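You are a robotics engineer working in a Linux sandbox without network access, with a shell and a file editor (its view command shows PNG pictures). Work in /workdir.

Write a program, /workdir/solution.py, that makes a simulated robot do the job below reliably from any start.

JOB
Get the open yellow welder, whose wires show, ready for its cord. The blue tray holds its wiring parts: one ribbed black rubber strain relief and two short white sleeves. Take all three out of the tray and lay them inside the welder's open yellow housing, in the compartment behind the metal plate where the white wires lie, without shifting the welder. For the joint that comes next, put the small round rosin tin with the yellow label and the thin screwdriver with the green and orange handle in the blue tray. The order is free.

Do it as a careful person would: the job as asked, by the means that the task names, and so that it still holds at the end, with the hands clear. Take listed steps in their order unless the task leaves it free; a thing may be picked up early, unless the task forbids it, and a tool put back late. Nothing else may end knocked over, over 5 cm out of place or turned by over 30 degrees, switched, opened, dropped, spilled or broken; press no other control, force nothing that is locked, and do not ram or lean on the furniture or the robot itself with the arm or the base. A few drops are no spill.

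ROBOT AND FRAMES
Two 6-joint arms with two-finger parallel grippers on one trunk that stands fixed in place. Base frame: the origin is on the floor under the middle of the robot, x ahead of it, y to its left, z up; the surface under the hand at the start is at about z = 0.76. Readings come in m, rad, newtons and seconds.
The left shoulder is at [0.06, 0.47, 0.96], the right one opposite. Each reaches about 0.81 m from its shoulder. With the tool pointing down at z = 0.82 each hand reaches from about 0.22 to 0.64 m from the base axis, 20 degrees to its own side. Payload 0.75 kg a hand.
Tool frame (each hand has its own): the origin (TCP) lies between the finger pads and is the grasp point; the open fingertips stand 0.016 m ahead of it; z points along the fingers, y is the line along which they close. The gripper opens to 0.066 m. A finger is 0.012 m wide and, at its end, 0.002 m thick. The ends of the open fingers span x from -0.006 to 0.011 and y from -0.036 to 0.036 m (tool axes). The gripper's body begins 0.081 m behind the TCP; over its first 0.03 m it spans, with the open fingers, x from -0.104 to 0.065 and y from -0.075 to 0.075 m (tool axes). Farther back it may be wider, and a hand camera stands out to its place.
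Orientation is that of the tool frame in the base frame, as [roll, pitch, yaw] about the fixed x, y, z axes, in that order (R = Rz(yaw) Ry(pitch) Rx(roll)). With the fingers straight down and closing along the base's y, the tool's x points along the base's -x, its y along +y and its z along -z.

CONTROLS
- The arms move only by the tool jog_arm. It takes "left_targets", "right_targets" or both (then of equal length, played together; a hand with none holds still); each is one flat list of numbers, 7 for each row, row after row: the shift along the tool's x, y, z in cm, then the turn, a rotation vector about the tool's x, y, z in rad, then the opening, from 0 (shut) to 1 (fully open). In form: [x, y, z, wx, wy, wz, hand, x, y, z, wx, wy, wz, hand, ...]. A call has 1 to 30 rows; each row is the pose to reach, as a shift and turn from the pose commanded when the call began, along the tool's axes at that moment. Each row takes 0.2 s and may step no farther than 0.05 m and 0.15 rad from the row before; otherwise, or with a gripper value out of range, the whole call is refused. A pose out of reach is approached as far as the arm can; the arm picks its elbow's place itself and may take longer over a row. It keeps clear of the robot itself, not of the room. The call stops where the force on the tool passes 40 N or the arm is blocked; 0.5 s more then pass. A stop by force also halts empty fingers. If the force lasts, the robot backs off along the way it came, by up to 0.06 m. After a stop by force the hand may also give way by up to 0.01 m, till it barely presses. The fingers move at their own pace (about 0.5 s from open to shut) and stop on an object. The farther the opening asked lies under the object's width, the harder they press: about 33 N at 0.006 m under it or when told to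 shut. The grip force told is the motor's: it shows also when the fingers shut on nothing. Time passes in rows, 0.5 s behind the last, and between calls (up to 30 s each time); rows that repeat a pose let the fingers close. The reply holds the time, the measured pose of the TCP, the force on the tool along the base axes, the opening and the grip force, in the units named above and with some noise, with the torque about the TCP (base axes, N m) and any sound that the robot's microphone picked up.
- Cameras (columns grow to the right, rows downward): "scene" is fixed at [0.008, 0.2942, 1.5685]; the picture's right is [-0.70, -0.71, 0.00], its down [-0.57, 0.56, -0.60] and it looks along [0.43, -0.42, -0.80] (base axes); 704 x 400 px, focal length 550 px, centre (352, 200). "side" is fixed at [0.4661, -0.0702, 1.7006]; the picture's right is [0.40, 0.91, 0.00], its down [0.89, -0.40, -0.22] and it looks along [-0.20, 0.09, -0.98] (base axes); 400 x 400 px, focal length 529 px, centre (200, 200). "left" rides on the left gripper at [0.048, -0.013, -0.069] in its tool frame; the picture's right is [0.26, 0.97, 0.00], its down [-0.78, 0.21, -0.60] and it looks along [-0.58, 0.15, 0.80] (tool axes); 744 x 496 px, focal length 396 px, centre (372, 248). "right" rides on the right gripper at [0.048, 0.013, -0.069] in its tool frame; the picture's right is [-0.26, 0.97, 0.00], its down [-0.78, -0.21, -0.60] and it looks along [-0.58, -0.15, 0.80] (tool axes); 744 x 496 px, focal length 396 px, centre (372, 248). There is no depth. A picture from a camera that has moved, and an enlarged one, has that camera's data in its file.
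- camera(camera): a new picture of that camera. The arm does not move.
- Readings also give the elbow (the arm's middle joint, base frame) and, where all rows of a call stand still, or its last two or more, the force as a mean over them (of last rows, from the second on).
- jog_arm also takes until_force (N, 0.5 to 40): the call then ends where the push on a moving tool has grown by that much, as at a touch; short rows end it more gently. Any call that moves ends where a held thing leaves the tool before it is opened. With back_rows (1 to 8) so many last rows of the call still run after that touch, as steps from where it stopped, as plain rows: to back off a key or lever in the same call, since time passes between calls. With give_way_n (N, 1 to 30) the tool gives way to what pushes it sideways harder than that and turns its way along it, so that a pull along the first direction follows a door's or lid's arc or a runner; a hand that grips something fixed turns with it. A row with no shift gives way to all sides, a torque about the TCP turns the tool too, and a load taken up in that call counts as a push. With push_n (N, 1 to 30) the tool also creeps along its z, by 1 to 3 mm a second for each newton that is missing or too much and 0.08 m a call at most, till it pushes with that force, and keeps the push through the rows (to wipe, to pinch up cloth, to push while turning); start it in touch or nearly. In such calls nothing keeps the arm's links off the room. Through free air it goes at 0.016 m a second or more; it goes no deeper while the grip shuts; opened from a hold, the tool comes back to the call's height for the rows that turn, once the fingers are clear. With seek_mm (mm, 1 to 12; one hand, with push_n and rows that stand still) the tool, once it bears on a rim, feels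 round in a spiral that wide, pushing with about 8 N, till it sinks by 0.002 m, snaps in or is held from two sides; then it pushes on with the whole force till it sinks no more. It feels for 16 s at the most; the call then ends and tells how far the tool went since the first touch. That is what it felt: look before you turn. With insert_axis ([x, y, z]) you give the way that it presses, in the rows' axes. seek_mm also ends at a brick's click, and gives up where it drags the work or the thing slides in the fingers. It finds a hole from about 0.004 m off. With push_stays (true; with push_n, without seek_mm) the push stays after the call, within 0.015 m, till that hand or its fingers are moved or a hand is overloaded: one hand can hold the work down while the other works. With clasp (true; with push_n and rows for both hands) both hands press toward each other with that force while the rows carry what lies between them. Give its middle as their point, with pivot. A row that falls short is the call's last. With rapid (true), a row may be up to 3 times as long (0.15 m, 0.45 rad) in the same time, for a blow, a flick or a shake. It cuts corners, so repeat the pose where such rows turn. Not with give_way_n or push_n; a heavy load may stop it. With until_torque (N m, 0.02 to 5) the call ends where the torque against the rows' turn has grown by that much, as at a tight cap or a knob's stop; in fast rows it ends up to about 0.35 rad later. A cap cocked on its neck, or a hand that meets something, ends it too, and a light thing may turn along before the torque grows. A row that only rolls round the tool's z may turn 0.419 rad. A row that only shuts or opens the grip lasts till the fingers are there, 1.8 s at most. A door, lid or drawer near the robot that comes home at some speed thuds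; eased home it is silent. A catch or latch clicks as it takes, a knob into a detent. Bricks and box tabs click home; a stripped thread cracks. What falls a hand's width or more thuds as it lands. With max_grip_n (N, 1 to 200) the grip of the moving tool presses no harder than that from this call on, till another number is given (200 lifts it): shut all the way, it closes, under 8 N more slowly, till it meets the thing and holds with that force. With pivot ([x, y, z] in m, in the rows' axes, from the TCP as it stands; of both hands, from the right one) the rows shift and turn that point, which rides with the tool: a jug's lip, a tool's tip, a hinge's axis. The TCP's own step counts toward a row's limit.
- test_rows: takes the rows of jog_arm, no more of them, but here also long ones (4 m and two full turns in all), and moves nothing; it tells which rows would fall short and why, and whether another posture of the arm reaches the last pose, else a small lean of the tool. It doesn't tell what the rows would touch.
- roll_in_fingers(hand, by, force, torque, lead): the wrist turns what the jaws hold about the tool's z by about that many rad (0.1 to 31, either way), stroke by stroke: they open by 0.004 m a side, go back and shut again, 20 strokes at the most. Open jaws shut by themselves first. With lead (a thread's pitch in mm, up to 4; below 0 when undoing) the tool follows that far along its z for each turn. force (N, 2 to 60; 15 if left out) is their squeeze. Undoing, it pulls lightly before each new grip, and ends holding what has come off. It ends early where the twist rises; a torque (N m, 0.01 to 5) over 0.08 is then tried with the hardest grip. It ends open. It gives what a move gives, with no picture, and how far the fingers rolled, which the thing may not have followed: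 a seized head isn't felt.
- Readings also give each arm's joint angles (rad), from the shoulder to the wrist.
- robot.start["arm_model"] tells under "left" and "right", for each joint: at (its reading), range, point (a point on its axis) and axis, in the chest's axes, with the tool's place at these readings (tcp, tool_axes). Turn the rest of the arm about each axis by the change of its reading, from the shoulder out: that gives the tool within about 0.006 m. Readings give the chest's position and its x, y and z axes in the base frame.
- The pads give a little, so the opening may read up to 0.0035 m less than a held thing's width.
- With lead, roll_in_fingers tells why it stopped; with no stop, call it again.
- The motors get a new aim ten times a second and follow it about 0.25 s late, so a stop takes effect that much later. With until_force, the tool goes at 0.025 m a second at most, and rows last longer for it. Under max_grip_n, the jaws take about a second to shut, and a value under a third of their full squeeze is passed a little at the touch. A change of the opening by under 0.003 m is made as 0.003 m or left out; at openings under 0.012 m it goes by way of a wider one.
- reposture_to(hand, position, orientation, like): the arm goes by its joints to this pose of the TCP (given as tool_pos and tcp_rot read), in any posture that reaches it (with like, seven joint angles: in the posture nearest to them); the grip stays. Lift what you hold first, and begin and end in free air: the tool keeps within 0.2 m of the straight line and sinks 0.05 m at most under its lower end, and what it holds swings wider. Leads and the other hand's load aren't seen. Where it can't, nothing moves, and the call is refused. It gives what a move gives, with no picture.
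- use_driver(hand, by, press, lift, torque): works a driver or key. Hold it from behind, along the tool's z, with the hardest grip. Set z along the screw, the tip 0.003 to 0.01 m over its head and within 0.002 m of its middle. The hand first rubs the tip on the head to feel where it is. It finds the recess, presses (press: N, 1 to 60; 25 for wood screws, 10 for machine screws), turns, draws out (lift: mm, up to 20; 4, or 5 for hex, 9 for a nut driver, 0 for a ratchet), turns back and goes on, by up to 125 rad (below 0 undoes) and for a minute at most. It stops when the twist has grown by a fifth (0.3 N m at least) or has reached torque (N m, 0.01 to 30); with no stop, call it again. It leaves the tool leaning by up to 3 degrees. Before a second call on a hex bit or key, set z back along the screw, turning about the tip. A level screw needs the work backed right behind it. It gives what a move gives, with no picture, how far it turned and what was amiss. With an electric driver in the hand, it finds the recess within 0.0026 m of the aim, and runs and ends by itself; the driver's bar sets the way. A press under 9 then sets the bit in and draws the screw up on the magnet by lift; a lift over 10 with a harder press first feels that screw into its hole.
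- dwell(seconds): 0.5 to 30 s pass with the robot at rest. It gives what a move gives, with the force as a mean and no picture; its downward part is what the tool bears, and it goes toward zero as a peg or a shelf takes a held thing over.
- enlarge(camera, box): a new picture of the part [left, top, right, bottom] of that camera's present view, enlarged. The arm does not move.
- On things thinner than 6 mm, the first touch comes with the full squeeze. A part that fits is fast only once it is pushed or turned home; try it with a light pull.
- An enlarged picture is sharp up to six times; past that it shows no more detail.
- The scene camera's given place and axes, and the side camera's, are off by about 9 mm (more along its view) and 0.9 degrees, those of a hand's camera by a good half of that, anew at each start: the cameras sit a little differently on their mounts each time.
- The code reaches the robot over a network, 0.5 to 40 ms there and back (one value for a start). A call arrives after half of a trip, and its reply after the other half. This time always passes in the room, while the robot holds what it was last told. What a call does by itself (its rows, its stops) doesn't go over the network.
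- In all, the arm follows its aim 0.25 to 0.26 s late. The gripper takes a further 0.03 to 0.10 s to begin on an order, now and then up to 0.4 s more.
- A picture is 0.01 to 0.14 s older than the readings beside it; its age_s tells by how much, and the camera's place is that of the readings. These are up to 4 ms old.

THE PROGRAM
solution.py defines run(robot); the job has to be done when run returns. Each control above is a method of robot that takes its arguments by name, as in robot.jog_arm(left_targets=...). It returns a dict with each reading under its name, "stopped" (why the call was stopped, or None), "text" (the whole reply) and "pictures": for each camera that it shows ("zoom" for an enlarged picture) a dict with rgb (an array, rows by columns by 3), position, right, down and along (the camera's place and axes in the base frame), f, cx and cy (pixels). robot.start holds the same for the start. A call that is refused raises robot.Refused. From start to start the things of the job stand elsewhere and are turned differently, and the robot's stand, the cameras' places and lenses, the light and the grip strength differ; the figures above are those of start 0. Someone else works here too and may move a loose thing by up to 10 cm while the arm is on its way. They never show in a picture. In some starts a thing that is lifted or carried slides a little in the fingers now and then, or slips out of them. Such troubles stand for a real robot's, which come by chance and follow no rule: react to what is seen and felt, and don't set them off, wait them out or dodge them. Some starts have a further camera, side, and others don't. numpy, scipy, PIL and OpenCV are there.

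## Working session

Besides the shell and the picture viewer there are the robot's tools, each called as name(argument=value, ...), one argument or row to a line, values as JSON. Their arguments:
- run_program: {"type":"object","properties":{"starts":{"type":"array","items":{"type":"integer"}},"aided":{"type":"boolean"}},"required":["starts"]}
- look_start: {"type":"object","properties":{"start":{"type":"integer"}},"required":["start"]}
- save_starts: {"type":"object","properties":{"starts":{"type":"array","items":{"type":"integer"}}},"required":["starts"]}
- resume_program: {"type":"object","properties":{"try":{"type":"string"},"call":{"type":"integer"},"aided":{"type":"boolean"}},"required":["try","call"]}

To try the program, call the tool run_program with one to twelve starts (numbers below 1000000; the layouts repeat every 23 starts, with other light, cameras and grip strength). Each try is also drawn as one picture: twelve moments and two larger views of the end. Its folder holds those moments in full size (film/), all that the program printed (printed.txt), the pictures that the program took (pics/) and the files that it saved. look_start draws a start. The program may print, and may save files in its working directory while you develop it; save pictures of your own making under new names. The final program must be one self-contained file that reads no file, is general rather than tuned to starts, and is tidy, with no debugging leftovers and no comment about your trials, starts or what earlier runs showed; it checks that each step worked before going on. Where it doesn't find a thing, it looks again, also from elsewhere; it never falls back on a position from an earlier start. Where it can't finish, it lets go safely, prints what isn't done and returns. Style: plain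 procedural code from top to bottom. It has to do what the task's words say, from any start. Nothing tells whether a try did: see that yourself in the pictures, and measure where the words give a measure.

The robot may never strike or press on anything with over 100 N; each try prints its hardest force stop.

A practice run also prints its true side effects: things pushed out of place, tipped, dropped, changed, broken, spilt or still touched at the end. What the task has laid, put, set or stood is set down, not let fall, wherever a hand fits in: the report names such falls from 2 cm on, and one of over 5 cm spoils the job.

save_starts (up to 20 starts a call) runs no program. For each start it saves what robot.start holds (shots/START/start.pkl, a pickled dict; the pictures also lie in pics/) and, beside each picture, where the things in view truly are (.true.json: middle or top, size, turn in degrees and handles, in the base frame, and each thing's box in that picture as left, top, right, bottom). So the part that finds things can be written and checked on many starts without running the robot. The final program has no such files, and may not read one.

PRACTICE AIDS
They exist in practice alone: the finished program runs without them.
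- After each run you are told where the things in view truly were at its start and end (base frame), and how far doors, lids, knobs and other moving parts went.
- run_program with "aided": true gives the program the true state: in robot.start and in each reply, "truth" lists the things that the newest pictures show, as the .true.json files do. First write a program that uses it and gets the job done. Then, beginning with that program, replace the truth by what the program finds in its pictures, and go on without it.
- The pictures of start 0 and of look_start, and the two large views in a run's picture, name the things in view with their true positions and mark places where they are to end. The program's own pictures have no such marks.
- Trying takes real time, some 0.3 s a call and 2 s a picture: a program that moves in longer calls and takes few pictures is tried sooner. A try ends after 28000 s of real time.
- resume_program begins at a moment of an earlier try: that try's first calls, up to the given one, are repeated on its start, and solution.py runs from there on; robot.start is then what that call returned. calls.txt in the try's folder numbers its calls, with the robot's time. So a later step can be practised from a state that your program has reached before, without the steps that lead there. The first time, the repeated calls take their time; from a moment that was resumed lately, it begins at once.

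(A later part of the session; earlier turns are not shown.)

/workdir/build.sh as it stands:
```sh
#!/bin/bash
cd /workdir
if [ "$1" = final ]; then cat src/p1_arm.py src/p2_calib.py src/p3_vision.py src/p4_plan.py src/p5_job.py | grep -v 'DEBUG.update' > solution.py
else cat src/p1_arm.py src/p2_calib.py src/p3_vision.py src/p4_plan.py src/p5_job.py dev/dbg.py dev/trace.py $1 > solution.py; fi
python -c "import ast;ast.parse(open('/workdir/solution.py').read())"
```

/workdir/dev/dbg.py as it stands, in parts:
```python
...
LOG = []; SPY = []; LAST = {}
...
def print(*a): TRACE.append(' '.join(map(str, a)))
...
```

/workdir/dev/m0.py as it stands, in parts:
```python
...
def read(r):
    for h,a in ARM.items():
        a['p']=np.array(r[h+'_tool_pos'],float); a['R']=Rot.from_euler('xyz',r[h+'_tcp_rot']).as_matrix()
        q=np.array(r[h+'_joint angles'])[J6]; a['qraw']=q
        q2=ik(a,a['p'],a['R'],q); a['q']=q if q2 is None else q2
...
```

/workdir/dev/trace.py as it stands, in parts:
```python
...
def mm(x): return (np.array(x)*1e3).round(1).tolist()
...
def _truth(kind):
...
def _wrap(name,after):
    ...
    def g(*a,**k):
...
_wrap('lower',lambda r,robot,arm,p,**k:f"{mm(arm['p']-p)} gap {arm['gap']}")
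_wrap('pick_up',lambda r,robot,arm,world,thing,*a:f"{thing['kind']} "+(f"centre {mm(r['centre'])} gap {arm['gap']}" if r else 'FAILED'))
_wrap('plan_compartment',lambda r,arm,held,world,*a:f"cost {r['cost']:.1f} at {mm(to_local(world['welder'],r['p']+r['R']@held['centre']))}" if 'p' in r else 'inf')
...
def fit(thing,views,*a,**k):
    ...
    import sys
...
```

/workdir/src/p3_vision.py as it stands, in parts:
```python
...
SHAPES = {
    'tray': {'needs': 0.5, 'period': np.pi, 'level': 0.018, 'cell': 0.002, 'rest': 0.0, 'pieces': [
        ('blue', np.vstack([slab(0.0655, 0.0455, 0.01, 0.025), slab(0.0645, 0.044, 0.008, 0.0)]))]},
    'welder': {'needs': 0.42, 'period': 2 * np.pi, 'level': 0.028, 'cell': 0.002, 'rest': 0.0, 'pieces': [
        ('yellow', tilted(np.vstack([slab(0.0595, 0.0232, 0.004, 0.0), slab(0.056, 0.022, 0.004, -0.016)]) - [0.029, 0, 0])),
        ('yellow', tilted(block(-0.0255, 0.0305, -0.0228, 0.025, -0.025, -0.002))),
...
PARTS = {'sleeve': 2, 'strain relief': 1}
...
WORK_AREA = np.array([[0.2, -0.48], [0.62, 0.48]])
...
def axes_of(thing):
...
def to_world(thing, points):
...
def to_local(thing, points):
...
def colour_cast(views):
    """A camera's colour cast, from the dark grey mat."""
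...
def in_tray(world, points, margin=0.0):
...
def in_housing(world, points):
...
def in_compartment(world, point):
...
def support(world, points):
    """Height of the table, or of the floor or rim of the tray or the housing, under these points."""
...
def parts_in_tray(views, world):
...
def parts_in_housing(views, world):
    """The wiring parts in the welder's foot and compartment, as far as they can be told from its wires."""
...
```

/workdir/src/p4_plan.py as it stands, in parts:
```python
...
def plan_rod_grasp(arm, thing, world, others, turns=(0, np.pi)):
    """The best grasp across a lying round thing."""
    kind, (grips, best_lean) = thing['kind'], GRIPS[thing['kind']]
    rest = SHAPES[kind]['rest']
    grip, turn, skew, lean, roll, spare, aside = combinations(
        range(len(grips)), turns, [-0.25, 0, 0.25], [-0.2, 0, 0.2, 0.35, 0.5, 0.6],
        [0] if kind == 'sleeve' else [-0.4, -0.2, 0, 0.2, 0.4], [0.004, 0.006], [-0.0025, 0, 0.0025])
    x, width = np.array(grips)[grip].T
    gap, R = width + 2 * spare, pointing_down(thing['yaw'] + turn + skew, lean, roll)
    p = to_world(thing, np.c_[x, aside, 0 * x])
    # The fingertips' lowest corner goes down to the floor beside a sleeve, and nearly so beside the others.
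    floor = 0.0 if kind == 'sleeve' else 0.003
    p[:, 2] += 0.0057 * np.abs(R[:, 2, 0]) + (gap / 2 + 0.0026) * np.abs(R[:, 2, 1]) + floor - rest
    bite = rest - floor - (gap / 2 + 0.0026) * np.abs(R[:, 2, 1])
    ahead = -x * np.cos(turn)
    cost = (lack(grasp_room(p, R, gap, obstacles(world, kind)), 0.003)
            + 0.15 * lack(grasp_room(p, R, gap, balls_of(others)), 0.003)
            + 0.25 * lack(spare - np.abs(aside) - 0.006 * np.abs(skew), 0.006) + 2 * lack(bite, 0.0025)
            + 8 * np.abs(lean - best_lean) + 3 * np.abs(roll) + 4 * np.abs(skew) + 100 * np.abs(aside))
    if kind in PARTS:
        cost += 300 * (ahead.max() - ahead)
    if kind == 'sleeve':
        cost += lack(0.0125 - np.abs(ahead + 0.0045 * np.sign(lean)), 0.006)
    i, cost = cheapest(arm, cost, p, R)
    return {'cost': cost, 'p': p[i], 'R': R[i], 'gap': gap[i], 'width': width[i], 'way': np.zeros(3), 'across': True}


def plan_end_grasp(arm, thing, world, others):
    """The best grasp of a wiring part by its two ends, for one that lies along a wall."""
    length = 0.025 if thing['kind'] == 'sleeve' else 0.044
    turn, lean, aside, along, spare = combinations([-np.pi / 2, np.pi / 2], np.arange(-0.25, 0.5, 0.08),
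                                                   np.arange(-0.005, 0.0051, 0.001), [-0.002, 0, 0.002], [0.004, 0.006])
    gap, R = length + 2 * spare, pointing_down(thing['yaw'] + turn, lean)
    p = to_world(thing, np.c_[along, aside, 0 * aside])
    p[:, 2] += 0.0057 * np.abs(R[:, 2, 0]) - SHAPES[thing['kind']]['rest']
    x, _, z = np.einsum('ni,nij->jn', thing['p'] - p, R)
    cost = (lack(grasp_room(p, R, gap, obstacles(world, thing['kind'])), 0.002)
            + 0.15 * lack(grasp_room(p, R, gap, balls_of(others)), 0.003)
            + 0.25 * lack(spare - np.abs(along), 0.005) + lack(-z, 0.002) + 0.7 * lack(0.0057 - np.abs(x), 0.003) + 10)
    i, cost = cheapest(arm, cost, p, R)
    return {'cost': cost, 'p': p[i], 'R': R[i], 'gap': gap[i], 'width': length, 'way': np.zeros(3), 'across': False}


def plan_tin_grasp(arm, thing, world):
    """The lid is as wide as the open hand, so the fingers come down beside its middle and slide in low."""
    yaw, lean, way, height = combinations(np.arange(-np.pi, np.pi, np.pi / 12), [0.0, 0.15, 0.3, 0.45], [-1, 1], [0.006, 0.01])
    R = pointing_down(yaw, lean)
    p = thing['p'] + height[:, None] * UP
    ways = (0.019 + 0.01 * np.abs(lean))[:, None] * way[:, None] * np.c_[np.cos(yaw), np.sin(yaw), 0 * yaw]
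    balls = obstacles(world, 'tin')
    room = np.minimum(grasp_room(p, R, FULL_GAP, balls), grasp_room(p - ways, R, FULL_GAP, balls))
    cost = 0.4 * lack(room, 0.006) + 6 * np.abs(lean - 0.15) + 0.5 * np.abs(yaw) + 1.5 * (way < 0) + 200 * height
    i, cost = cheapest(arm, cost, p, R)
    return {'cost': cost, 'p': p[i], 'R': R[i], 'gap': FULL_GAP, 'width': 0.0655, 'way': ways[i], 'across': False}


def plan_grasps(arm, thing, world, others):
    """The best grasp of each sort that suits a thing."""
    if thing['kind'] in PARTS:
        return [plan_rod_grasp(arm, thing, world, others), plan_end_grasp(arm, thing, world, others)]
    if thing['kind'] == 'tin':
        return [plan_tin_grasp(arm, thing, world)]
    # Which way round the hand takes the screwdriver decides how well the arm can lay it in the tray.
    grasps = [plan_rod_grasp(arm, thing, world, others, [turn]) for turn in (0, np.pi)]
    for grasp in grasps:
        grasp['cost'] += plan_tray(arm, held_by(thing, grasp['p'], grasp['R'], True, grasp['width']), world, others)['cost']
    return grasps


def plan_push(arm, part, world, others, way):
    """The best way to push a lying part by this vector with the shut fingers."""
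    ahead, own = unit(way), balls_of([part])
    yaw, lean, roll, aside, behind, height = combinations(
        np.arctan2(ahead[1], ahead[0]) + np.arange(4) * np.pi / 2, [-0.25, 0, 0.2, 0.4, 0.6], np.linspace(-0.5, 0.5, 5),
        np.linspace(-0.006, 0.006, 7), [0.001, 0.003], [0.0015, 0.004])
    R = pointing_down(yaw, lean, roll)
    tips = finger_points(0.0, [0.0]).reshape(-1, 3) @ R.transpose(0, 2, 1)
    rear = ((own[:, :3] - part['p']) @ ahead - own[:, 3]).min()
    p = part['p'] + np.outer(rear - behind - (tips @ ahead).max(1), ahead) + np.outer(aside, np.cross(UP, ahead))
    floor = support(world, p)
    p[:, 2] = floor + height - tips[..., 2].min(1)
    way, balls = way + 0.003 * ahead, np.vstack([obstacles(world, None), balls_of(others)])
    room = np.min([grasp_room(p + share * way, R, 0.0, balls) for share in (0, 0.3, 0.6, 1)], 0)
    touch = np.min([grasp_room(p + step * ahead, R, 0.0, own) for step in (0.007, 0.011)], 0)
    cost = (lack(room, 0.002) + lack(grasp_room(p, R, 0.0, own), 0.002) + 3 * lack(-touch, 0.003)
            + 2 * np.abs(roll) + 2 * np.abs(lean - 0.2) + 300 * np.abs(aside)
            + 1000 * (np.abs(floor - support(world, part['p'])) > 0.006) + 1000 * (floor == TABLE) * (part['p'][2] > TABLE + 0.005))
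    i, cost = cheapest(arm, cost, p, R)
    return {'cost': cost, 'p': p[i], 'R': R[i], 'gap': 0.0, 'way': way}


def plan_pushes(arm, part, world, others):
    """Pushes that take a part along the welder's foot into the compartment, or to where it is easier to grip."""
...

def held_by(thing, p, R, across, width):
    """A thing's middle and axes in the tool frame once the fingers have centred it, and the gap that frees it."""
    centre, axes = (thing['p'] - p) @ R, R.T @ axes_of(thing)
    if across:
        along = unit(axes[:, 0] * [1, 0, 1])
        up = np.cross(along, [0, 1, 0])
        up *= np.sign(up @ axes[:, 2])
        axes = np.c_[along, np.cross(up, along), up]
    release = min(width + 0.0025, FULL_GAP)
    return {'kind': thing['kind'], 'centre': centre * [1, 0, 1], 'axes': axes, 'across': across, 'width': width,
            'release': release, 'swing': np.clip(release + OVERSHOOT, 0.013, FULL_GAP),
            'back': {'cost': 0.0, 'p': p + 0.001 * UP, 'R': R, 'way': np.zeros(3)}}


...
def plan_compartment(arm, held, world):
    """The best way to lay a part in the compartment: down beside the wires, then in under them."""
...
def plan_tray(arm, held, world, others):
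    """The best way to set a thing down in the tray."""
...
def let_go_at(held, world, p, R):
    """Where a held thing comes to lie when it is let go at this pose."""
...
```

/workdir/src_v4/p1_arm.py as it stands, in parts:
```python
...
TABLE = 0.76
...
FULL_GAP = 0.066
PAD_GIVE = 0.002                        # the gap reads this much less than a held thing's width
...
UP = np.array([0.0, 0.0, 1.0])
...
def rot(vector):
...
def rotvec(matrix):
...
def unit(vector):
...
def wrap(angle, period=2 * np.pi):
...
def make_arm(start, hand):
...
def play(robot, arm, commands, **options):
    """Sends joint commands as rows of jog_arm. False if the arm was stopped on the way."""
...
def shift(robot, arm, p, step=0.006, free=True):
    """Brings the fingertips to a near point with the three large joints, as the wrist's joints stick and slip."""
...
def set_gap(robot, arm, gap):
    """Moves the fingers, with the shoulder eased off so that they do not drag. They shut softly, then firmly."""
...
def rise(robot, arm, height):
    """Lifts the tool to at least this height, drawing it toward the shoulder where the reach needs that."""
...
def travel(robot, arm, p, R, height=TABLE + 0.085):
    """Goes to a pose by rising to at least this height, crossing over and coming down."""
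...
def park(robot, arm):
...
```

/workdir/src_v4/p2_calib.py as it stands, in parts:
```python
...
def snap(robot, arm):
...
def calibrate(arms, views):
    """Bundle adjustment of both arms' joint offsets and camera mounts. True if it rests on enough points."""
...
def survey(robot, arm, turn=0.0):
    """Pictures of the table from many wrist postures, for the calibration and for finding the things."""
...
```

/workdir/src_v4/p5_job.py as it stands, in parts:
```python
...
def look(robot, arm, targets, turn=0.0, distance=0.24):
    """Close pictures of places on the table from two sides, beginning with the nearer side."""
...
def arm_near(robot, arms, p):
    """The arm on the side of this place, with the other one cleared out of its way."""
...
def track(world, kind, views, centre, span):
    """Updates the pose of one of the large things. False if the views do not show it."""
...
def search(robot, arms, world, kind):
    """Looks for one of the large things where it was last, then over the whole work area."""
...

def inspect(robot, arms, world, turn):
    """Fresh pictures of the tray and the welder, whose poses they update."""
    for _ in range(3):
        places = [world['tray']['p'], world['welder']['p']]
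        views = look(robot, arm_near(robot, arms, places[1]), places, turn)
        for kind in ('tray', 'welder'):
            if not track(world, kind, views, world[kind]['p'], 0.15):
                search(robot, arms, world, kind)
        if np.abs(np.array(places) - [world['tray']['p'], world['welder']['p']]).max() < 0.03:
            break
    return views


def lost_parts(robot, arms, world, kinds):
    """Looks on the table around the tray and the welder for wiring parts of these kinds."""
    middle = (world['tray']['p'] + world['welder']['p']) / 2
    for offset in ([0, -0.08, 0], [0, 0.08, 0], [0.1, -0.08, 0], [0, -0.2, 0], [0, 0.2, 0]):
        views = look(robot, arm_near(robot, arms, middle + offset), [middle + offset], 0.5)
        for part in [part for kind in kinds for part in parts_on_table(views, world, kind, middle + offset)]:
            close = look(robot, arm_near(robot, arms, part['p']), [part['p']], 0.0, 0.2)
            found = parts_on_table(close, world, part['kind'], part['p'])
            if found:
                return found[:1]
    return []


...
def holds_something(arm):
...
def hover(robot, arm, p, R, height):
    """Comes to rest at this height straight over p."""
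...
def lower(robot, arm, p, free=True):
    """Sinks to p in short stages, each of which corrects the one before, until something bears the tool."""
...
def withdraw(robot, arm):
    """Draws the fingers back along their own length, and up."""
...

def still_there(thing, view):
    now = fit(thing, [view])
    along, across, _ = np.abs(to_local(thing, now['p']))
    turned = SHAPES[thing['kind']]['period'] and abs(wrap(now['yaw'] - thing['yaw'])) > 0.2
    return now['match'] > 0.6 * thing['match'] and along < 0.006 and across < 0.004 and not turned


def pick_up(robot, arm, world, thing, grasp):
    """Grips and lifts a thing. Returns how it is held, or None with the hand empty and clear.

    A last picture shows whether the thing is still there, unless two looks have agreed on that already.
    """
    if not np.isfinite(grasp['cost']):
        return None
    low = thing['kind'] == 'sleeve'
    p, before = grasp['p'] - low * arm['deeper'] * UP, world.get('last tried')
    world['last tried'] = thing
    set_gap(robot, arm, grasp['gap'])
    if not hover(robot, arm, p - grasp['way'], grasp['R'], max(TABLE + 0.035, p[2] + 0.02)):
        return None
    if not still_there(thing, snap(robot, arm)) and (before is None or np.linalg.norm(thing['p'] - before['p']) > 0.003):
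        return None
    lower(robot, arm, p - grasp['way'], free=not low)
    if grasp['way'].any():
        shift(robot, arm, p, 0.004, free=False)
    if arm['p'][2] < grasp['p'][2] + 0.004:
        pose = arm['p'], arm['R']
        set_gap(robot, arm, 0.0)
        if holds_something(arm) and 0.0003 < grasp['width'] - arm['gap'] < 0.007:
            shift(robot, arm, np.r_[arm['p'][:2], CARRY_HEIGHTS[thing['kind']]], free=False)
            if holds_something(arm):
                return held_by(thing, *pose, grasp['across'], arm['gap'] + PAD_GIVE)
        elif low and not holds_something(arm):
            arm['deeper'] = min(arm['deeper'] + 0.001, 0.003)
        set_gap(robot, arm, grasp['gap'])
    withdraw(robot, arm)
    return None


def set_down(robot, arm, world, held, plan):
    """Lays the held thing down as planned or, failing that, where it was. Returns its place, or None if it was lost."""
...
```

```bash
cd /workdir && python - <<'E'
def sub(path,a,b,n=1):
    s=open(path).read(); assert s.count(a)==n,(path,a,s.count(a)); open(path,'w').write(s.replace(a,b))
P='src/p4_plan.py'; J='src/p5_job.py'
sub(P,"""    floor = support(world, p)
    p[:, 2] = floor + height - tips[..., 2].min(1)
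""","""    p[:, 2] = support(world, p) + height - tips[..., 2].min(1)
    walled_off = (in_tray(world, p) != in_tray(world, part['p'])) | (in_housing(world, p) != in_housing(world, part['p']))
""")
sub(P,"""300 * np.abs(aside)
            + 1000 * (np.abs(floor - support(world, part['p'])) > 0.006) + 1000 * (floor == TABLE) * (part['p'][2] > TABLE + 0.005))""","""300 * np.abs(aside) + 1000 * walled_off)""")
sub(P,"return {'cost': cost, 'p': p[i], 'R': R[i], 'gap': 0.0, 'way': way}","return {'sort': 'push', 'thing': part, 'cost': cost, 'p': p[i], 'R': R[i], 'gap': 0.0, 'way': way}")
sub(P,"return {'cost': cost, 'p': p[i], 'R': R[i], 'gap': gap[i], 'width': width[i], 'way': np.zeros(3), 'across': True}",
      "return {'sort': 'across', 'thing': thing, 'cost': cost, 'p': p[i], 'R': R[i], 'gap': gap[i], 'width': width[i],\n            'way': np.zeros(3)}")
sub(P,"return {'cost': cost, 'p': p[i], 'R': R[i], 'gap': gap[i], 'width': length, 'way': np.zeros(3), 'across': False}",
      "return {'sort': 'ends', 'thing': thing, 'cost': cost, 'p': p[i], 'R': R[i], 'gap': gap[i], 'width': length,\n            'way': np.zeros(3)}")
sub(P,"return {'cost': cost, 'p': p[i], 'R': R[i], 'gap': FULL_GAP, 'width': 0.0655, 'way': ways[i], 'across': False}",
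      "return {'sort': 'sides', 'thing': thing, 'cost': cost, 'p': p[i], 'R': R[i], 'gap': FULL_GAP, 'width': 0.0655,\n            'way': ways[i]}")
sub(P,"plan_tray(arm, held_by(thing, grasp['p'], grasp['R'], True, grasp['width']), world, others)['cost']",
      "plan_tray(arm, held_by(grasp, grasp['p'], grasp['R'], grasp['width']), world, others)['cost']")
sub(P,"def held_by(thing, p, R, across, width):","def held_by(grasp, p, R, width):")
sub(P,"""    centre, axes = (thing['p'] - p) @ R, R.T @ axes_of(thing)
    if across:""","""    thing = grasp['thing']
    centre, axes = (thing['p'] - p) @ R, R.T @ axes_of(thing)
    if grasp['sort'] == 'across':""")
sub(P,"'axes': axes, 'across': across, 'width': width,","'axes': axes, 'width': width,")

s=open(J).read()
a=s.index("def inspect("); b=s.index("def lost_parts(")
s=s[:a]+'''def inspect(robot, arms, world, turn, distance):
    """Fresh pictures of the tray and the welder, whose poses they update."""
    for _ in range(3):
        places = [world['tray']['p'], world['welder']['p']]
        views = look(robot, arm_near(robot, arms, places[1]), places, turn, distance)
        for kind in ('tray', 'welder'):
            if not track(world, kind, views, world[kind]['p'], 0.15):
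                search(robot, arms, world, kind)
        if np.abs(np.array(places) - [world['tray']['p'], world['welder']['p']]).max() < 0.03:
            break
    return views


'''+s[b:]
a=s.index("def still_there(")
s=s[:a]+'''def still_there(thing, view):
    now = fit(thing, [view])
    along, across, _ = np.abs(to_local(thing, now['p']))
    turned = SHAPES[thing['kind']]['period'] and abs(wrap(now['yaw'] - thing['yaw'])) > 0.2
    return now['match'] > 0.6 * thing['match'] and along < 0.008 and across < 0.0045 and not turned


def tries_at(world, thing, sort=None):
    """How often the hand has gone for a thing at this place, in all or by one sort of grasp or push."""
    return sum(np.linalg.norm(plan['thing']['p'] - thing['p']) < 0.004 and sort in (None, plan['sort'])
               for plan in world['tried'])


def choose(world, plans):
    return min(plans, key=lambda plan: plan['cost'] + 12 * tries_at(world, plan['thing'], plan['sort']))


def approach(robot, arm, world, plan, p):
    """Hovers over p. A last picture shows whether the thing is still there, unless two looks have agreed on that."""
    thing, known = plan['thing'], tries_at(world, plan['thing'])
    world['tried'].append(plan)
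    if not np.isfinite(plan['cost']):
        return False
    rise(robot, arm, TABLE + 0.085)
    set_gap(robot, arm, plan['gap'])
    if not hover(robot, arm, p, plan['R'], max(TABLE + 0.035, p[2] + 0.02)):
        return False
    return known or still_there(thing, snap(robot, arm))


def push(robot, arm, world, plan):
    """Pushes a part along with the shut fingers. Returns where it should then lie, or None."""
    if not approach(robot, arm, world, plan, plan['p']):
        return None
    lower(robot, arm, plan['p'], free=False)
    part, start = None, np.r_[plan['p'][:2], max(plan['p'][2], arm['p'][2] - 0.001)]
    if arm['p'][2] < plan['p'][2] + 0.005:
        stages = int(np.linalg.norm(plan['way']) / 0.012) + 1
        for share in np.arange(1, stages + 1) / stages:
            shift(robot, arm, start + share * plan['way'], 0.004, free=False)
        shift(robot, arm, arm['p'] - 0.004 * unit(plan['way']) + 0.002 * UP, free=False)
        part = dict(plan['thing'], p=plan['thing']['p'] + plan['way'])
    withdraw(robot, arm)
    return part


def pick_up(robot, arm, world, grasp):
    """Grips and lifts a thing. Returns how it is held, or None with the hand empty and clear."""
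    kind = grasp['thing']['kind']
    low = kind == 'sleeve'
    p = grasp['p'] - low * arm['deeper'] * UP
    if not approach(robot, arm, world, grasp, p - grasp['way']):
        return None
    lower(robot, arm, p - grasp['way'], free=not low)
    if grasp['way'].any():
        shift(robot, arm, p, 0.004, free=False)
    if arm['p'][2] < grasp['p'][2] + 0.004:
        pose = arm['p'], arm['R']
        set_gap(robot, arm, 0.0)
        if holds_something(arm) and 0.0003 < grasp['width'] - arm['gap'] < 0.007:
            shift(robot, arm, np.r_[arm['p'][:2], CARRY_HEIGHTS[kind]], free=False)
            if holds_something(arm):
                return held_by(grasp, *pose, arm['gap'] + PAD_GIVE)
        elif low and not holds_something(arm):
            arm['deeper'] = min(arm['deeper'] + 0.001, 0.003)
        set_gap(robot, arm, grasp['gap'])
    withdraw(robot, arm)
    return None


def set_down(robot, arm, world, held, plan):
    """Lays the held thing down as planned or, failing that, where it was. Returns its place, or None if it was lost."""
    for plan in (plan, held['back']):
        start = plan['p'] - plan['way']
        over = np.isfinite(plan['cost']) and hover(robot, arm, start, plan['R'], CARRY_HEIGHTS[held['kind']])
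        if holds_something(arm) and (over or plan is held['back']):
            lower(robot, arm, start, free=plan['way'].any())
        if not holds_something(arm) or over and arm['p'][2] < start[2] + 0.006:
            break
    for share in (0.5, 1.0):
        if holds_something(arm) and plan['way'].any():
            shift(robot, arm, start + share * plan['way'], 0.004)
    thing = let_go_at(held, world, arm['p'], arm['R']) if holds_something(arm) else None
    set_gap(robot, arm, held['release'])
    withdraw(robot, arm)
    return thing


def let_go(robot, arm):
    """Lowers whatever the hand still holds until something bears it, and opens."""
    if holds_something(arm):
        lower(robot, arm, np.r_[arm['p'][:2], TABLE + 0.005], free=False)
        set_gap(robot, arm, min(arm['gap'] + 0.006, FULL_GAP))
        withdraw(robot, arm)


# ---------------------------------------------------------------- the job

CARRY_HEIGHTS = {'sleeve': TABLE + 0.04, 'strain relief': TABLE + 0.044, 'tin': TABLE + 0.038, 'screwdriver': TABLE + 0.048}
OUTLOOKS = [(0.0, 0.24), (0.6, 0.2), (-0.5, 0.2)]       # turn and distance of the views, for when a part is not seen


def move_part(robot, arms, world, parts):
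    """Takes the handiest of the loose parts to the compartment, or first to where it is easier to grip."""
    arm, plans = arm_near(robot, arms, parts[0]['p']), []
    for part in parts:
        others = [other for other in parts if other is not part]
        own = [] if in_compartment(world, part['p']) else plan_grasps(arm, part, world, others)
        if in_housing(world, part['p']) or tries_at(world, part) > 1 or choose(world, own)['cost'] > 18:
            own += plan_pushes(arm, part, world, others)
        plans += [dict(plan, cost=plan['cost'] + 10 * (part['kind'] != 'sleeve'), others=others) for plan in own]
    plan = choose(world, plans)
    if plan['sort'] == 'push':
        return push(robot, arm, world, plan)
    held = pick_up(robot, arm, world, plan)
    if held is None:
        return None
    goal = plan_compartment(arm, held, world) if plan['sort'] == 'across' else {'cost': np.inf}
    if goal['cost'] > (100 if in_tray(world, plan['thing']['p'], 0.025) else 20):
        goal = plan_tray(arm, held, world, plan['others'])
    return set_down(robot, arm, world, held, goal)


def is_laid(world, part):
    """True for a part well inside the compartment, or for one just inside that has had a push already."""
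    if not in_compartment(world, part['p']):
        return False
    return to_local(world['welder'], part['p'])[0] > -0.016 or tries_at(world, part) > 0


def lay_parts(robot, arms, world):
    """Lays the wiring parts in the welder's compartment. True once they are all there."""
    laid, outlook = dict.fromkeys(PARTS, 0), 0
    for _ in range(18):
        views = inspect(robot, arms, world, *OUTLOOKS[outlook])
        parts, inside = parts_in_tray(views, world), []
        for part in parts_in_housing(views, world):
            (inside if is_laid(world, part) else parts).append(part)
        # Laid parts can hide each other, so one that was set down there counts until it is seen elsewhere.
        for kind, count in PARTS.items():
            laid[kind] = min(max(laid[kind], sum(part['kind'] == kind for part in inside)),
                             max(count - sum(part['kind'] == kind for part in parts), 0))
        missing = [kind for kind in PARTS if laid[kind] < PARTS[kind]]
        if not missing:
            return True
        if not parts and outlook + 1 < len(OUTLOOKS):
            outlook += 1
            continue
        parts, outlook = parts or lost_parts(robot, arms, world, missing), 0
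        if not parts:
            break
        part = move_part(robot, arms, world, parts)
        if part is not None and in_compartment(world, part['p']):
            laid[part['kind']] += 1
    return False


def is_stowed(world, kind):
    thing = world[kind]
    if kind == 'tin':
        return in_tray(world, thing['p'], 0.026)
    handle = to_world(thing, [-0.055, 0, 0])
    return in_tray(world, thing['p'], 0.003) and in_tray(world, handle) and handle[2] < TABLE + 0.021


def stow(robot, arms, world, kind):
    """Puts the tin or the screwdriver in the tray. True once it is seen there."""
    for attempt in range(7):
        if not search(robot, arms, world, kind):
            return False
        arm = arm_near(robot, arms, world[kind]['p'])
        if not track(world, 'tray', look(robot, arm, [world['tray']['p']]), world['tray']['p'], 0.15):
            search(robot, arms, world, 'tray')
        if is_stowed(world, kind):
            return True
        if attempt < 6:
            held = pick_up(robot, arm, world, choose(world, plan_grasps(arm, world[kind], world, [])))
            if held is not None:
                world[kind] = set_down(robot, arm, world, held, plan_tray(arm, held, world, [])) or world[kind]
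    return False


def get_ready(robot, arms, world):
    """Calibrates the arms and finds the large things. True if that worked and the tray and the welder are there."""
    views = []
    for arm in arms:
        park(robot, arm)
    for turn in (0.0, 0.25, -0.25):
        for arm in arms:
            views += survey(robot, arm, turn)
        if calibrate(arms, views):
            break
    else:
        return False
    for arm in arms:
        arm['cast'] = colour_cast([view for view in views if view['arm'] is arm])
    for kind in ('tray', 'welder', 'tin', 'screwdriver'):
        if not track(world, kind, views, WORK_AREA.mean(0), 0.5):
            search(robot, arms, world, kind)
    return 'tray' in world and 'welder' in world


def run(robot):
    arms, world = [make_arm(robot.start, hand) for hand in ('left', 'right')], {'tried': []}
    done = dict.fromkeys(['wiring parts', 'tin', 'screwdriver'], False)
    try:
        if get_ready(robot, arms, world):
            done['wiring parts'] = lay_parts(robot, arms, world)
            for kind in ('tin', 'screwdriver'):
                done[kind] = stow(robot, arms, world, kind)
            if done['tin']:
                done['tin'] = search(robot, arms, world, 'tin') and is_stowed(world, 'tin')
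        else:
            print('The cameras do not show the table, the tray and the welder well enough.')
    except (robot.Refused, np.linalg.LinAlgError) as error:
        print('Stopped:', error)
    for arm in arms:
        let_go(robot, arm)
        park(robot, arm)
    undone = [name for name in done if not done[name]]
    print('Not in place: ' + ', '.join(undone) + '.' if undone else 'Done.')
'''
open(J,'w').write(s)
T='dev/trace.py'
sub(T,"""_wrap('pick_up',lambda r,robot,arm,world,thing,*a:f"{thing['kind']} "+""","""_wrap('push',lambda r,robot,arm,world,plan:f"{plan['thing']['kind']} cost {plan['cost']:.0f} way {mm(plan['way'])} "+('ok' if r else 'FAILED'))
_wrap('pick_up',lambda r,robot,arm,world,g,*a:f"{g['thing']['kind']} {g['sort']} {g['cost']:.0f} "+""")
E
./build.sh; grep -h 'parts_in_housing.*strain' -B2 runs/02[56]*/trace.txt | grep -E 'welder|strain' | grep -v in_tray | python -c "
import sys,re
o=[]
for l in sys.stdin:
    if 'track' in l: w=float(re.search(r'e\[([-\d.]+)',l).group(1))
    else: o.append(round(float(re.search(r'strain m[\d.]+ e\[([-\d.]+)',l).group(1))-w,1))
print(o)"
```

```text
[4.3, 2.3, 2.8, 2.1, 3.1, -4.5, 2.0, -5.2, 1.6, 5.0, 3.0, 1.5, 0.0, 1.2, 0.2, 1.5, 1.0, 3.0, 5.5]
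```

```bash
cd /workdir && cat > dev/x3.py <<'E'

# ---- practice only: own drops and awkward places
RNG=[]; DROPS={}
_hover=hover
def hover(robot,arm,p,R,h):
    import sys
    f=sys._getframe(1)
    if f.f_code.co_name=='set_down' and holds_something(arm):
        kind=f.f_locals['held']['kind']
        if DROPS.get(kind):
            s=DROPS[kind].pop(0)
            Rm=arm['R']@rot(rotvec(arm['R'].T@R)*s); pm=np.r_[(arm['p']+(p-arm['p'])*s)[:2],h+0.012]
            travel(robot,arm,pm,Rm,h+0.012)
            arm['gap_asked']=min(arm['gap']+0.01,FULL_GAP); play(robot,arm,[arm['command']]*4); arm['gap_asked']=0; play(robot,arm,[arm['command']]*4)
            print('   DROP',kind,round(s,2),len(LOG)-1)
    return _hover(robot,arm,p,R,h)
_lay=lay_parts
def lay_parts(robot,arms,world):
    rng=np.random.default_rng(int(abs(robot.start['left_wrist_force'][0]*1000+robot.start['left_tool_pos'][2]*1e4)))
    if MODE=='drop':
        DROPS.update({'sleeve':list(rng.uniform(0.25,0.9,2)),'strain relief':[rng.uniform(0.25,0.9)],'tin':[rng.uniform(0.2,0.95)],'screwdriver':[rng.uniform(0.3,1)]})
    else:
        arm=arms[0]; goal=np.array([rng.choice([0.055,0.058,0.06]),rng.choice([-1,1])*rng.choice([0.005,0.016,0.022,0.028])])
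        for axis in (1,0):
            views=inspect(robot,arms,world,0,0.24); parts=parts_in_tray(views,world)
            part=max([p for p in parts if p['kind']=='sleeve'],key=lambda p:abs(to_local(world['tray'],p['p'])[0]))
            loc=to_local(world['tray'],part['p']); d=np.zeros(3); d[axis]=(goal*[np.sign(loc[0]),1])[axis]-loc[axis]
            if abs(d[axis])>0.004: push(robot,arm,world,plan_push(arm,part,world,[p for p in parts if p is not part],axes_of(world['tray'])@d))
        print('   CORNER',mm(goal),[mm(to_local(_truth('tray')[0],s['p'])) for s in _truth('sleeve')],len(LOG)-1); world['tried']=[]
    return _lay(robot,arms,world)
E
(cat dev/x3.py; echo "MODE='drop'") > dev/x3d.py; (cat dev/x3.py; echo "MODE='corner'") > dev/x3c.py; ./build.sh dev/x3d.py
```

```text
(no output)
```

run_program(
  starts=[20,21,22,23,24,25],
  aided=true,
)

```text
start 20: the program ran to its end; ended at 751 s after 403 calls; force stops 0; side effects: none; picture: runs/027_start20/film.png
truly, at the start (base frame, m): spare strain relief middle [0.32, 0.03, 0.772], turned -90.0 degrees; open welder middle [0.423, 0.113, 0.786], turned -90.0 degrees; insulating sleeve middle [0.32, 0.06, 0.766], turned 0.0 degrees; insulating sleeve middle [0.32, 0.085, 0.766], turned 0.0 degrees; rosin tin middle [0.34, 0.19, 0.77], turned -90.0 degrees; parts tray middle [0.315, 0.059, 0.772], turned -90.0 degrees; small screwdriver middle [0.44, -0.131, 0.766], turned 132.0 degrees; rosin tin lid middle [0.34, 0.19, 0.779], turned -90.0 degrees; heater plate middle [0.597, -0.159, 0.771], turned -92.0 degrees; heater plate middle [0.666, -0.177, 0.771], turned -91.0 degrees; short screw middle [0.585, 0.16, 0.762], turned 20.0 degrees; housing cover middle [0.648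, 0.194, 0.808], turned -86.0 degrees
truly, at the end (base frame, m): spare strain relief middle [0.445, 0.091, 0.776], turned 2.0 degrees; open welder middle [0.428, 0.113, 0.786], turned -86.0 degrees; insulating sleeve middle [0.445, 0.08, 0.769], turned 95.0 degrees; insulating sleeve middle [0.453, 0.103, 0.767], turned 16.0 degrees; rosin tin middle [0.314, 0.095, 0.774], turned -75.0 degrees; parts tray middle [0.314, 0.07, 0.772], turned -91.0 degrees; small screwdriver middle [0.279, 0.084, 0.783], turned 109.0 degrees; rosin tin lid middle [0.314, 0.095, 0.783], turned -75.0 degrees; long-nose pliers middle [0.664, -0.367, 0.766], turned -35.0 degrees; heater plate middle [0.597, -0.159, 0.771], turned -92.0 degrees; housing cover middle [0.648, 0.194, 0.808], turned -86.0 degrees; closed welder middle [0.644, 0.268, 0.786], turned -86.0 degrees; pliers handle middle [0.66, -0.33, 0.766], turned to 0.0 degrees (shut 0.0, open 28.0)
truly, parts that move: pliers handle turns from 0 (shut) to 28 (open) degrees: 0 at the start, 0 to 0 on the way, 0 at the end; parts scale tare button slides from 0 (shut) to 2 (open) mm: -0 at the start, -0 to -0 on the way, -0 at the end
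   ## call 61 parts tray moved [0.0, 5.0, -1.0]
   DROP sleeve 0.73 67
[74] set_down LOST
   ## call 97 open welder moved [2.0, 0.0, 1.0]
[119] push sleeve cost 2 way [13.5, 0.4, 0.0] FAILED
   ## call 143 parts tray moved [-1.0, 4.0, 1.0]
   DROP sleeve 0.64 149
[156] set_down LOST
   ## call 176 open welder moved [2.0, 0.0, 2.0]
   DROP strain relief 0.35 210
[217] set_down LOST
   ## call 287 parts tray moved [0.0, 2.0, -1.0]
   DROP tin 0.87 288
[295] set_down LOST
   DROP screwdriver 0.4 334
[343] set_down LOST
Done.

start 21: the program ran to its end; ended at 1149 s after 579 calls; force stops 0; side effects: spare strain relief was let fall 3 cm into its place; picture: runs/027_start21/film.png
truly, at the start (base frame, m): spare strain relief middle [0.37, -0.02, 0.772], turned -90.0 degrees; open welder middle [0.473, 0.063, 0.786], turned -90.0 degrees; insulating sleeve middle [0.37, 0.01, 0.766], turned 0.0 degrees; insulating sleeve middle [0.37, 0.035, 0.766], turned 0.0 degrees; rosin tin middle [0.39, 0.14, 0.77], turned -90.0 degrees; parts tray middle [0.365, 0.009, 0.772], turned -90.0 degrees; small screwdriver middle [0.462, -0.224, 0.766], turned -125.0 degrees; rosin tin lid middle [0.39, 0.14, 0.779], turned -90.0 degrees
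truly, at the end (base frame, m): spare strain relief middle [0.436, -0.007, 0.767], turned -24.0 degrees; open welder middle [0.461, 0.096, 0.786], turned -97.0 degrees; insulating sleeve middle [0.476, 0.085, 0.77], turned -9.0 degrees; insulating sleeve middle [0.478, 0.069, 0.771], turned -7.0 degrees; rosin tin middle [0.359, 0.018, 0.774], turned -94.0 degrees; parts tray middle [0.35, 0.005, 0.772], turned -89.0 degrees; small screwdriver middle [0.354, -0.023, 0.79], turned 123.0 degrees; rosin tin lid middle [0.359, 0.018, 0.783], turned -94.0 degrees; heater plate middle [0.647, -0.209, 0.771], turned -92.0 degrees; short screw middle [0.66, 0.39, 0.762], turned 160.0 degrees
truly, parts that move: pliers handle turns from 0 (shut) to 28 (open) degrees: 0 at the start, 0 to 0 on the way, 0 at the end
0, 0.0]
[217] pick_up sleeve across 11 FAILED
   ## call 237 parts tray moved [1.0, -2.0, 1.0]
   ## call 240 parts tray moved [-1.0, 12.0, 1.0]
[244] pick_up sleeve ends 19 FAILED
[259] pick_up sleeve ends 19 FAILED
   ## call 279 parts tray moved [-7.0, -5.0, -2.0]
   ## call 280 parts tray moved [-6.0, -5.0, -1.0]
   ## call 302 parts tray moved [1.0, -2.0, 0.0]
   ## call 305 parts tray moved [2.0, -5.0, -1.0]
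   ## call 470 parts tray moved [-1.0, 5.0, -2.0]
   DROP tin 0.68 470
[479] set_down LOST
   ## call 518 open welder moved [-12.0, 33.0, -7.0]
   ## call 518 parts tray moved [-7.0, 3.0, 5.0]
   DROP screwdriver 0.82 521
[529] set_down LOST
Not in place: wiring parts, screwdriver.

start 22: the program ran to its end; ended at 938 s after 531 calls; force stops 0; side effects: none; picture: runs/027_start22/film.png
truly, at the start (base frame, m): spare strain relief middle [0.37, -0.02, 0.772], turned -90.0 degrees; open welder middle [0.472, 0.064, 0.786], turned -90.0 degrees; insulating sleeve middle [0.37, 0.01, 0.766], turned 0.0 degrees; insulating sleeve middle [0.37, 0.035, 0.766], turned 0.0 degrees; rosin tin middle [0.39, 0.14, 0.77], turned -90.0 degrees; parts tray middle [0.365, 0.009, 0.772], turned -90.0 degrees; small screwdriver middle [0.453, -0.156, 0.766], turned -174.0 degrees; rosin tin lid middle [0.39, 0.14, 0.779], turned -90.0 degrees; heater plate middle [0.647, -0.209, 0.771], turned -92.0 degrees
truly, at the end (base frame, m): spare strain relief middle [0.501, 0.047, 0.781], turned 139.0 degrees; open welder middle [0.488, 0.061, 0.786], turned -81.0 degrees; insulating sleeve middle [0.505, 0.033, 0.773], turned -20.0 degrees; rosin tin middle [0.359, 0.021, 0.774], turned -17.0 degrees; parts tray middle [0.364, 0.005, 0.772], turned -90.0 degrees; small screwdriver middle [0.396, 0.019, 0.78], turned 82.0 degrees; rosin tin lid middle [0.359, 0.021, 0.783], turned -17.0 degrees; heater plate middle [0.647, -0.209, 0.771], turned -92.0 degrees; short screw middle [0.66, 0.39, 0.762], turned 160.0 degrees
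truly, parts that move: pliers handle turns from 0 (shut) to 28 (open) degrees: 0 at the start, 0 to 0 on the way, 0 at the end
.0]
!! call 198 ['stopped in row 25 (left hand): the held thing left the tool; the commanded pose is now the measured one']
[206] set_down LOST
   ## call 261 open welder moved [6.0, -2.0, 2.0]
   ## call 263 open welder moved [4.0, 1.0, 2.0]
   ## call 264 open welder moved [3.0, 0.0, 2.0]
   ## call 286 open welder moved [2.0, 0.0, 1.0]
[287] pick_up sleeve across 46 FAILED
[303] push strain relief cost 13 way [12.0, 1.7, 0.0] FAILED
   ## call 322 open welder moved [1.0, -2.0, 2.0]
[323] pick_up sleeve across 52 FAILED
   DROP tin 0.26 384
[391] set_down LOST
   ## call 414 parts tray moved [0.0, -2.0, 0.0]
!! call 465 ['heard: thud']
   DROP screwdriver 0.47 466
[473] set_down LOST
Done.

start 23: the program ran to its end; ended at 1139 s after 623 calls; force stops 0; side effects: none; picture: runs/027_start23/film.png
truly, at the start (base frame, m): spare strain relief middle [0.37, -0.02, 0.772], turned -90.0 degrees; open welder middle [0.472, 0.064, 0.786], turned -90.0 degrees; insulating sleeve middle [0.37, 0.01, 0.766], turned 0.0 degrees; insulating sleeve middle [0.37, 0.035, 0.766], turned 0.0 degrees; rosin tin middle [0.39, 0.14, 0.77], turned -90.0 degrees; parts tray middle [0.365, 0.009, 0.772], turned -90.0 degrees; small screwdriver middle [0.437, -0.19, 0.766], turned -82.0 degrees; rosin tin lid middle [0.39, 0.14, 0.779], turned -90.0 degrees; short screw middle [0.635, 0.11, 0.762], turned 20.0 degrees; housing cover middle [0.698, 0.144, 0.808], turned -86.0 degrees
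truly, at the end (base frame, m): spare strain relief middle [0.52, 0.045, 0.776], turned 11.0 degrees; open welder middle [0.493, 0.064, 0.786], turned -66.0 degrees; insulating sleeve middle [0.511, 0.057, 0.771], turned 14.0 degrees; insulating sleeve middle [0.515, 0.063, 0.769], turned 16.0 degrees; rosin tin middle [0.362, 0.047, 0.777], turned 24.0 degrees; parts tray middle [0.364, 0.016, 0.772], turned -90.0 degrees; small screwdriver middle [0.392, 0.027, 0.782], turned 65.0 degrees; rosin tin lid middle [0.362, 0.046, 0.786], turned 24.0 degrees; heater plate middle [0.647, -0.209, 0.771], turned -92.0 degrees; short screw middle [0.66, 0.39, 0.762], turned 160.0 degrees
truly, parts that move: pliers handle turns from 0 (shut) to 28 (open) degrees: 0 at the start, 0 to 0 on the way, 0 at the end; parts scale tare button slides from 0 (shut) to 2 (open) mm: -0 at the start, -0 to -0 on the way, -0 at the end
ross 41 FAILED
[315] pick_up sleeve across 43 FAILED
[331] push strain relief cost 12 way [47.7, 23.0, 0.0] FAILED
   ## call 381 open welder moved [0.0, -2.0, 2.0]
   ## call 383 open welder moved [-3.0, 0.0, -1.0]
   ## call 387 open welder moved [-5.0, 1.0, -7.0]
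   ## call 389 open welder moved [3.0, -4.0, 3.0]
[391] pick_up sleeve across 40 FAILED
   ## call 408 open welder moved [1.0, -1.0, 2.0]
   ## call 409 open welder moved [-2.0, 0.0, -1.0]
   ## call 411 open welder moved [-4.0, 2.0, -2.0]
   ## call 413 open welder moved [2.0, 0.0, 0.0]
   ## call 462 open welder moved [1.0, 0.0, 2.0]
   DROP tin 0.67 500
[508] set_down LOST
   DROP screwdriver 0.43 549
[556] set_down LOST
Done.

start 24: the program ran to its end; ended at 846 s after 441 calls; force stops 1, the hardest at 40 N; side effects: sleeve was dropped, not set down; insulating sleeve was let fall 5 cm into its place; insulating sleeve was let fall 4 cm into its place; picture: runs/027_start24/film.png
truly, at the start (base frame, m): spare strain relief middle [0.37, -0.02, 0.772], turned -90.0 degrees; open welder middle [0.539, 0.06, 0.786], turned -89.0 degrees; insulating sleeve middle [0.37, 0.01, 0.766], turned 0.0 degrees; insulating sleeve middle [0.37, 0.035, 0.766], turned 0.0 degrees; rosin tin middle [0.39, 0.14, 0.77], turned -90.0 degrees; parts tray middle [0.365, 0.009, 0.772], turned -90.0 degrees; small screwdriver middle [0.461, -0.286, 0.766], turned -23.0 degrees; rosin tin lid middle [0.39, 0.14, 0.779], turned -90.0 degrees; heater plate middle [0.647, -0.209, 0.771], turned -92.0 degrees; short screw middle [0.635, 0.11, 0.762], turned 20.0 degrees; heater plate middle [0.716, -0.227, 0.771], turned -91.0 degrees; housing cover middle [0.698, 0.144, 0.808], turned -86.0 degrees; long-nose pliers middle [0.714, -0.417, 0.766], turned -35.0 degrees; pliers handle middle [0.71, -0.38, 0.766], turned to 0.0 degrees (shut 0.0, open 28.0)
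truly, at the end (base frame, m): spare strain relief middle [0.557, 0.051, 0.775], turned 0.0 degrees; open welder middle [0.541, 0.066, 0.786], turned -90.0 degrees; insulating sleeve middle [0.473, 0.017, 0.762], turned 95.0 degrees; insulating sleeve middle [0.536, -0.093, 0.762], turned 12.0 degrees; rosin tin middle [0.358, 0.029, 0.774], turned 141.0 degrees; parts tray middle [0.365, 0.012, 0.772], turned -90.0 degrees; small screwdriver middle [0.451, -0.167, 0.765], turned 16.0 degrees; rosin tin lid middle [0.358, 0.029, 0.783], turned 141.0 degrees; heater plate middle [0.647, -0.209, 0.771], turned -92.0 degrees; short screw middle [0.66, 0.39, 0.762], turned 160.0 degrees
truly, parts that move: pliers handle turns from 0 (shut) to 28 (open) degrees: 0 at the start, 0 to 0 on the way, 0 at the end; parts scale tare button slides from 0 (shut) to 2 (open) mm: -0 at the start, -0 to -0 on the way, -0 at the end
   ## call 58 parts tray moved [0.0, 3.0, 0.0]
   DROP sleeve 0.87 64
[74] set_down LOST
   DROP sleeve 0.57 126
[133] set_down LOST
   DROP strain relief 0.47 160
[167] set_down LOST
   ## call 214 open welder moved [2.0, 6.0, -1.0]
!! call 214 ['stopped in row 4 (left hand): the force on the tool passed its limit at 40 N (the readings are from after the ']
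   DROP tin 0.42 310
[317] set_down LOST
   DROP screwdriver 0.36 390
[398] set_down LOST
Not in place: screwdriver.

start 25: the program ran to its end; ended at 1116 s after 596 calls; force stops 0; side effects: insulating sleeve was let fall 3 cm into its place; picture: runs/027_start25/film.png
truly, at the start (base frame, m): spare strain relief middle [0.32, 0.03, 0.772], turned -90.0 degrees; open welder middle [0.422, 0.114, 0.786], turned -90.0 degrees; insulating sleeve middle [0.32, 0.06, 0.766], turned 0.0 degrees; insulating sleeve middle [0.32, 0.085, 0.766], turned 0.0 degrees; rosin tin middle [0.34, 0.19, 0.77], turned -90.0 degrees; parts tray middle [0.315, 0.059, 0.772], turned -90.0 degrees; small screwdriver middle [0.448, -0.192, 0.766], turned 28.0 degrees; rosin tin lid middle [0.34, 0.19, 0.779], turned -90.0 degrees; heater plate middle [0.597, -0.159, 0.771], turned -92.0 degrees; heater plate middle [0.666, -0.176, 0.771], turned -90.0 degrees
truly, at the end (base frame, m): spare strain relief middle [0.462, 0.096, 0.775], turned -22.0 degrees; open welder middle [0.442, 0.114, 0.786], turned -83.0 degrees; insulating sleeve middle [0.46, 0.105, 0.77], turned 174.0 degrees; insulating sleeve middle [0.456, 0.088, 0.773], turned 171.0 degrees; rosin tin middle [0.307, 0.074, 0.774], turned -102.0 degrees; parts tray middle [0.315, 0.058, 0.772], turned -89.0 degrees; small screwdriver middle [0.346, 0.078, 0.781], turned 77.0 degrees; rosin tin lid middle [0.307, 0.074, 0.783], turned -102.0 degrees; long-nose pliers middle [0.664, -0.366, 0.766], turned -35.0 degrees; heater plate middle [0.597, -0.159, 0.771], turned -92.0 degrees; pliers handle middle [0.66, -0.33, 0.766], turned to 0.0 degrees (shut 0.0, open 28.0); closed welder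 middle [0.644, 0.268, 0.786], turned -86.0 degrees; heater plate middle [0.666, -0.176, 0.771], turned -90.0 degrees
truly, parts that move: pliers handle turns from 0 (shut) to 28 (open) degrees: 0 at the start, 0 to 0 on the way, 0 at the end

   ## call 186 open welder moved [3.0, 1.0, 1.0]
   ## call 187 open welder moved [10.0, -1.0, 4.0]
   ## call 212 open welder moved [2.0, 0.0, 0.0]
   ## call 232 open welder moved [-3.0, 1.0, 0.0]
   ## call 233 open welder moved [-2.0, 0.0, 0.0]
   ## call 234 open welder moved [0.0, -2.0, -1.0]
   ## call 240 open welder moved [2.0, 1.0, 0.0]
   ## call 255 open welder moved [6.0, 0.0, 3.0]
[290] push sleeve cost 1 way [12.5, 1.5, 0.0] FAILED
[314] push sleeve cost 52 way [12.8, 1.6, 0.0] FAILED
[355] pick_up sleeve across inf FAILED
[395] pick_up sleeve across inf FAILED
   DROP tin 0.3 423
[431] set_down LOST
   DROP screwdriver 0.71 506
[513] set_down LOST
Not in place: wiring parts.
```

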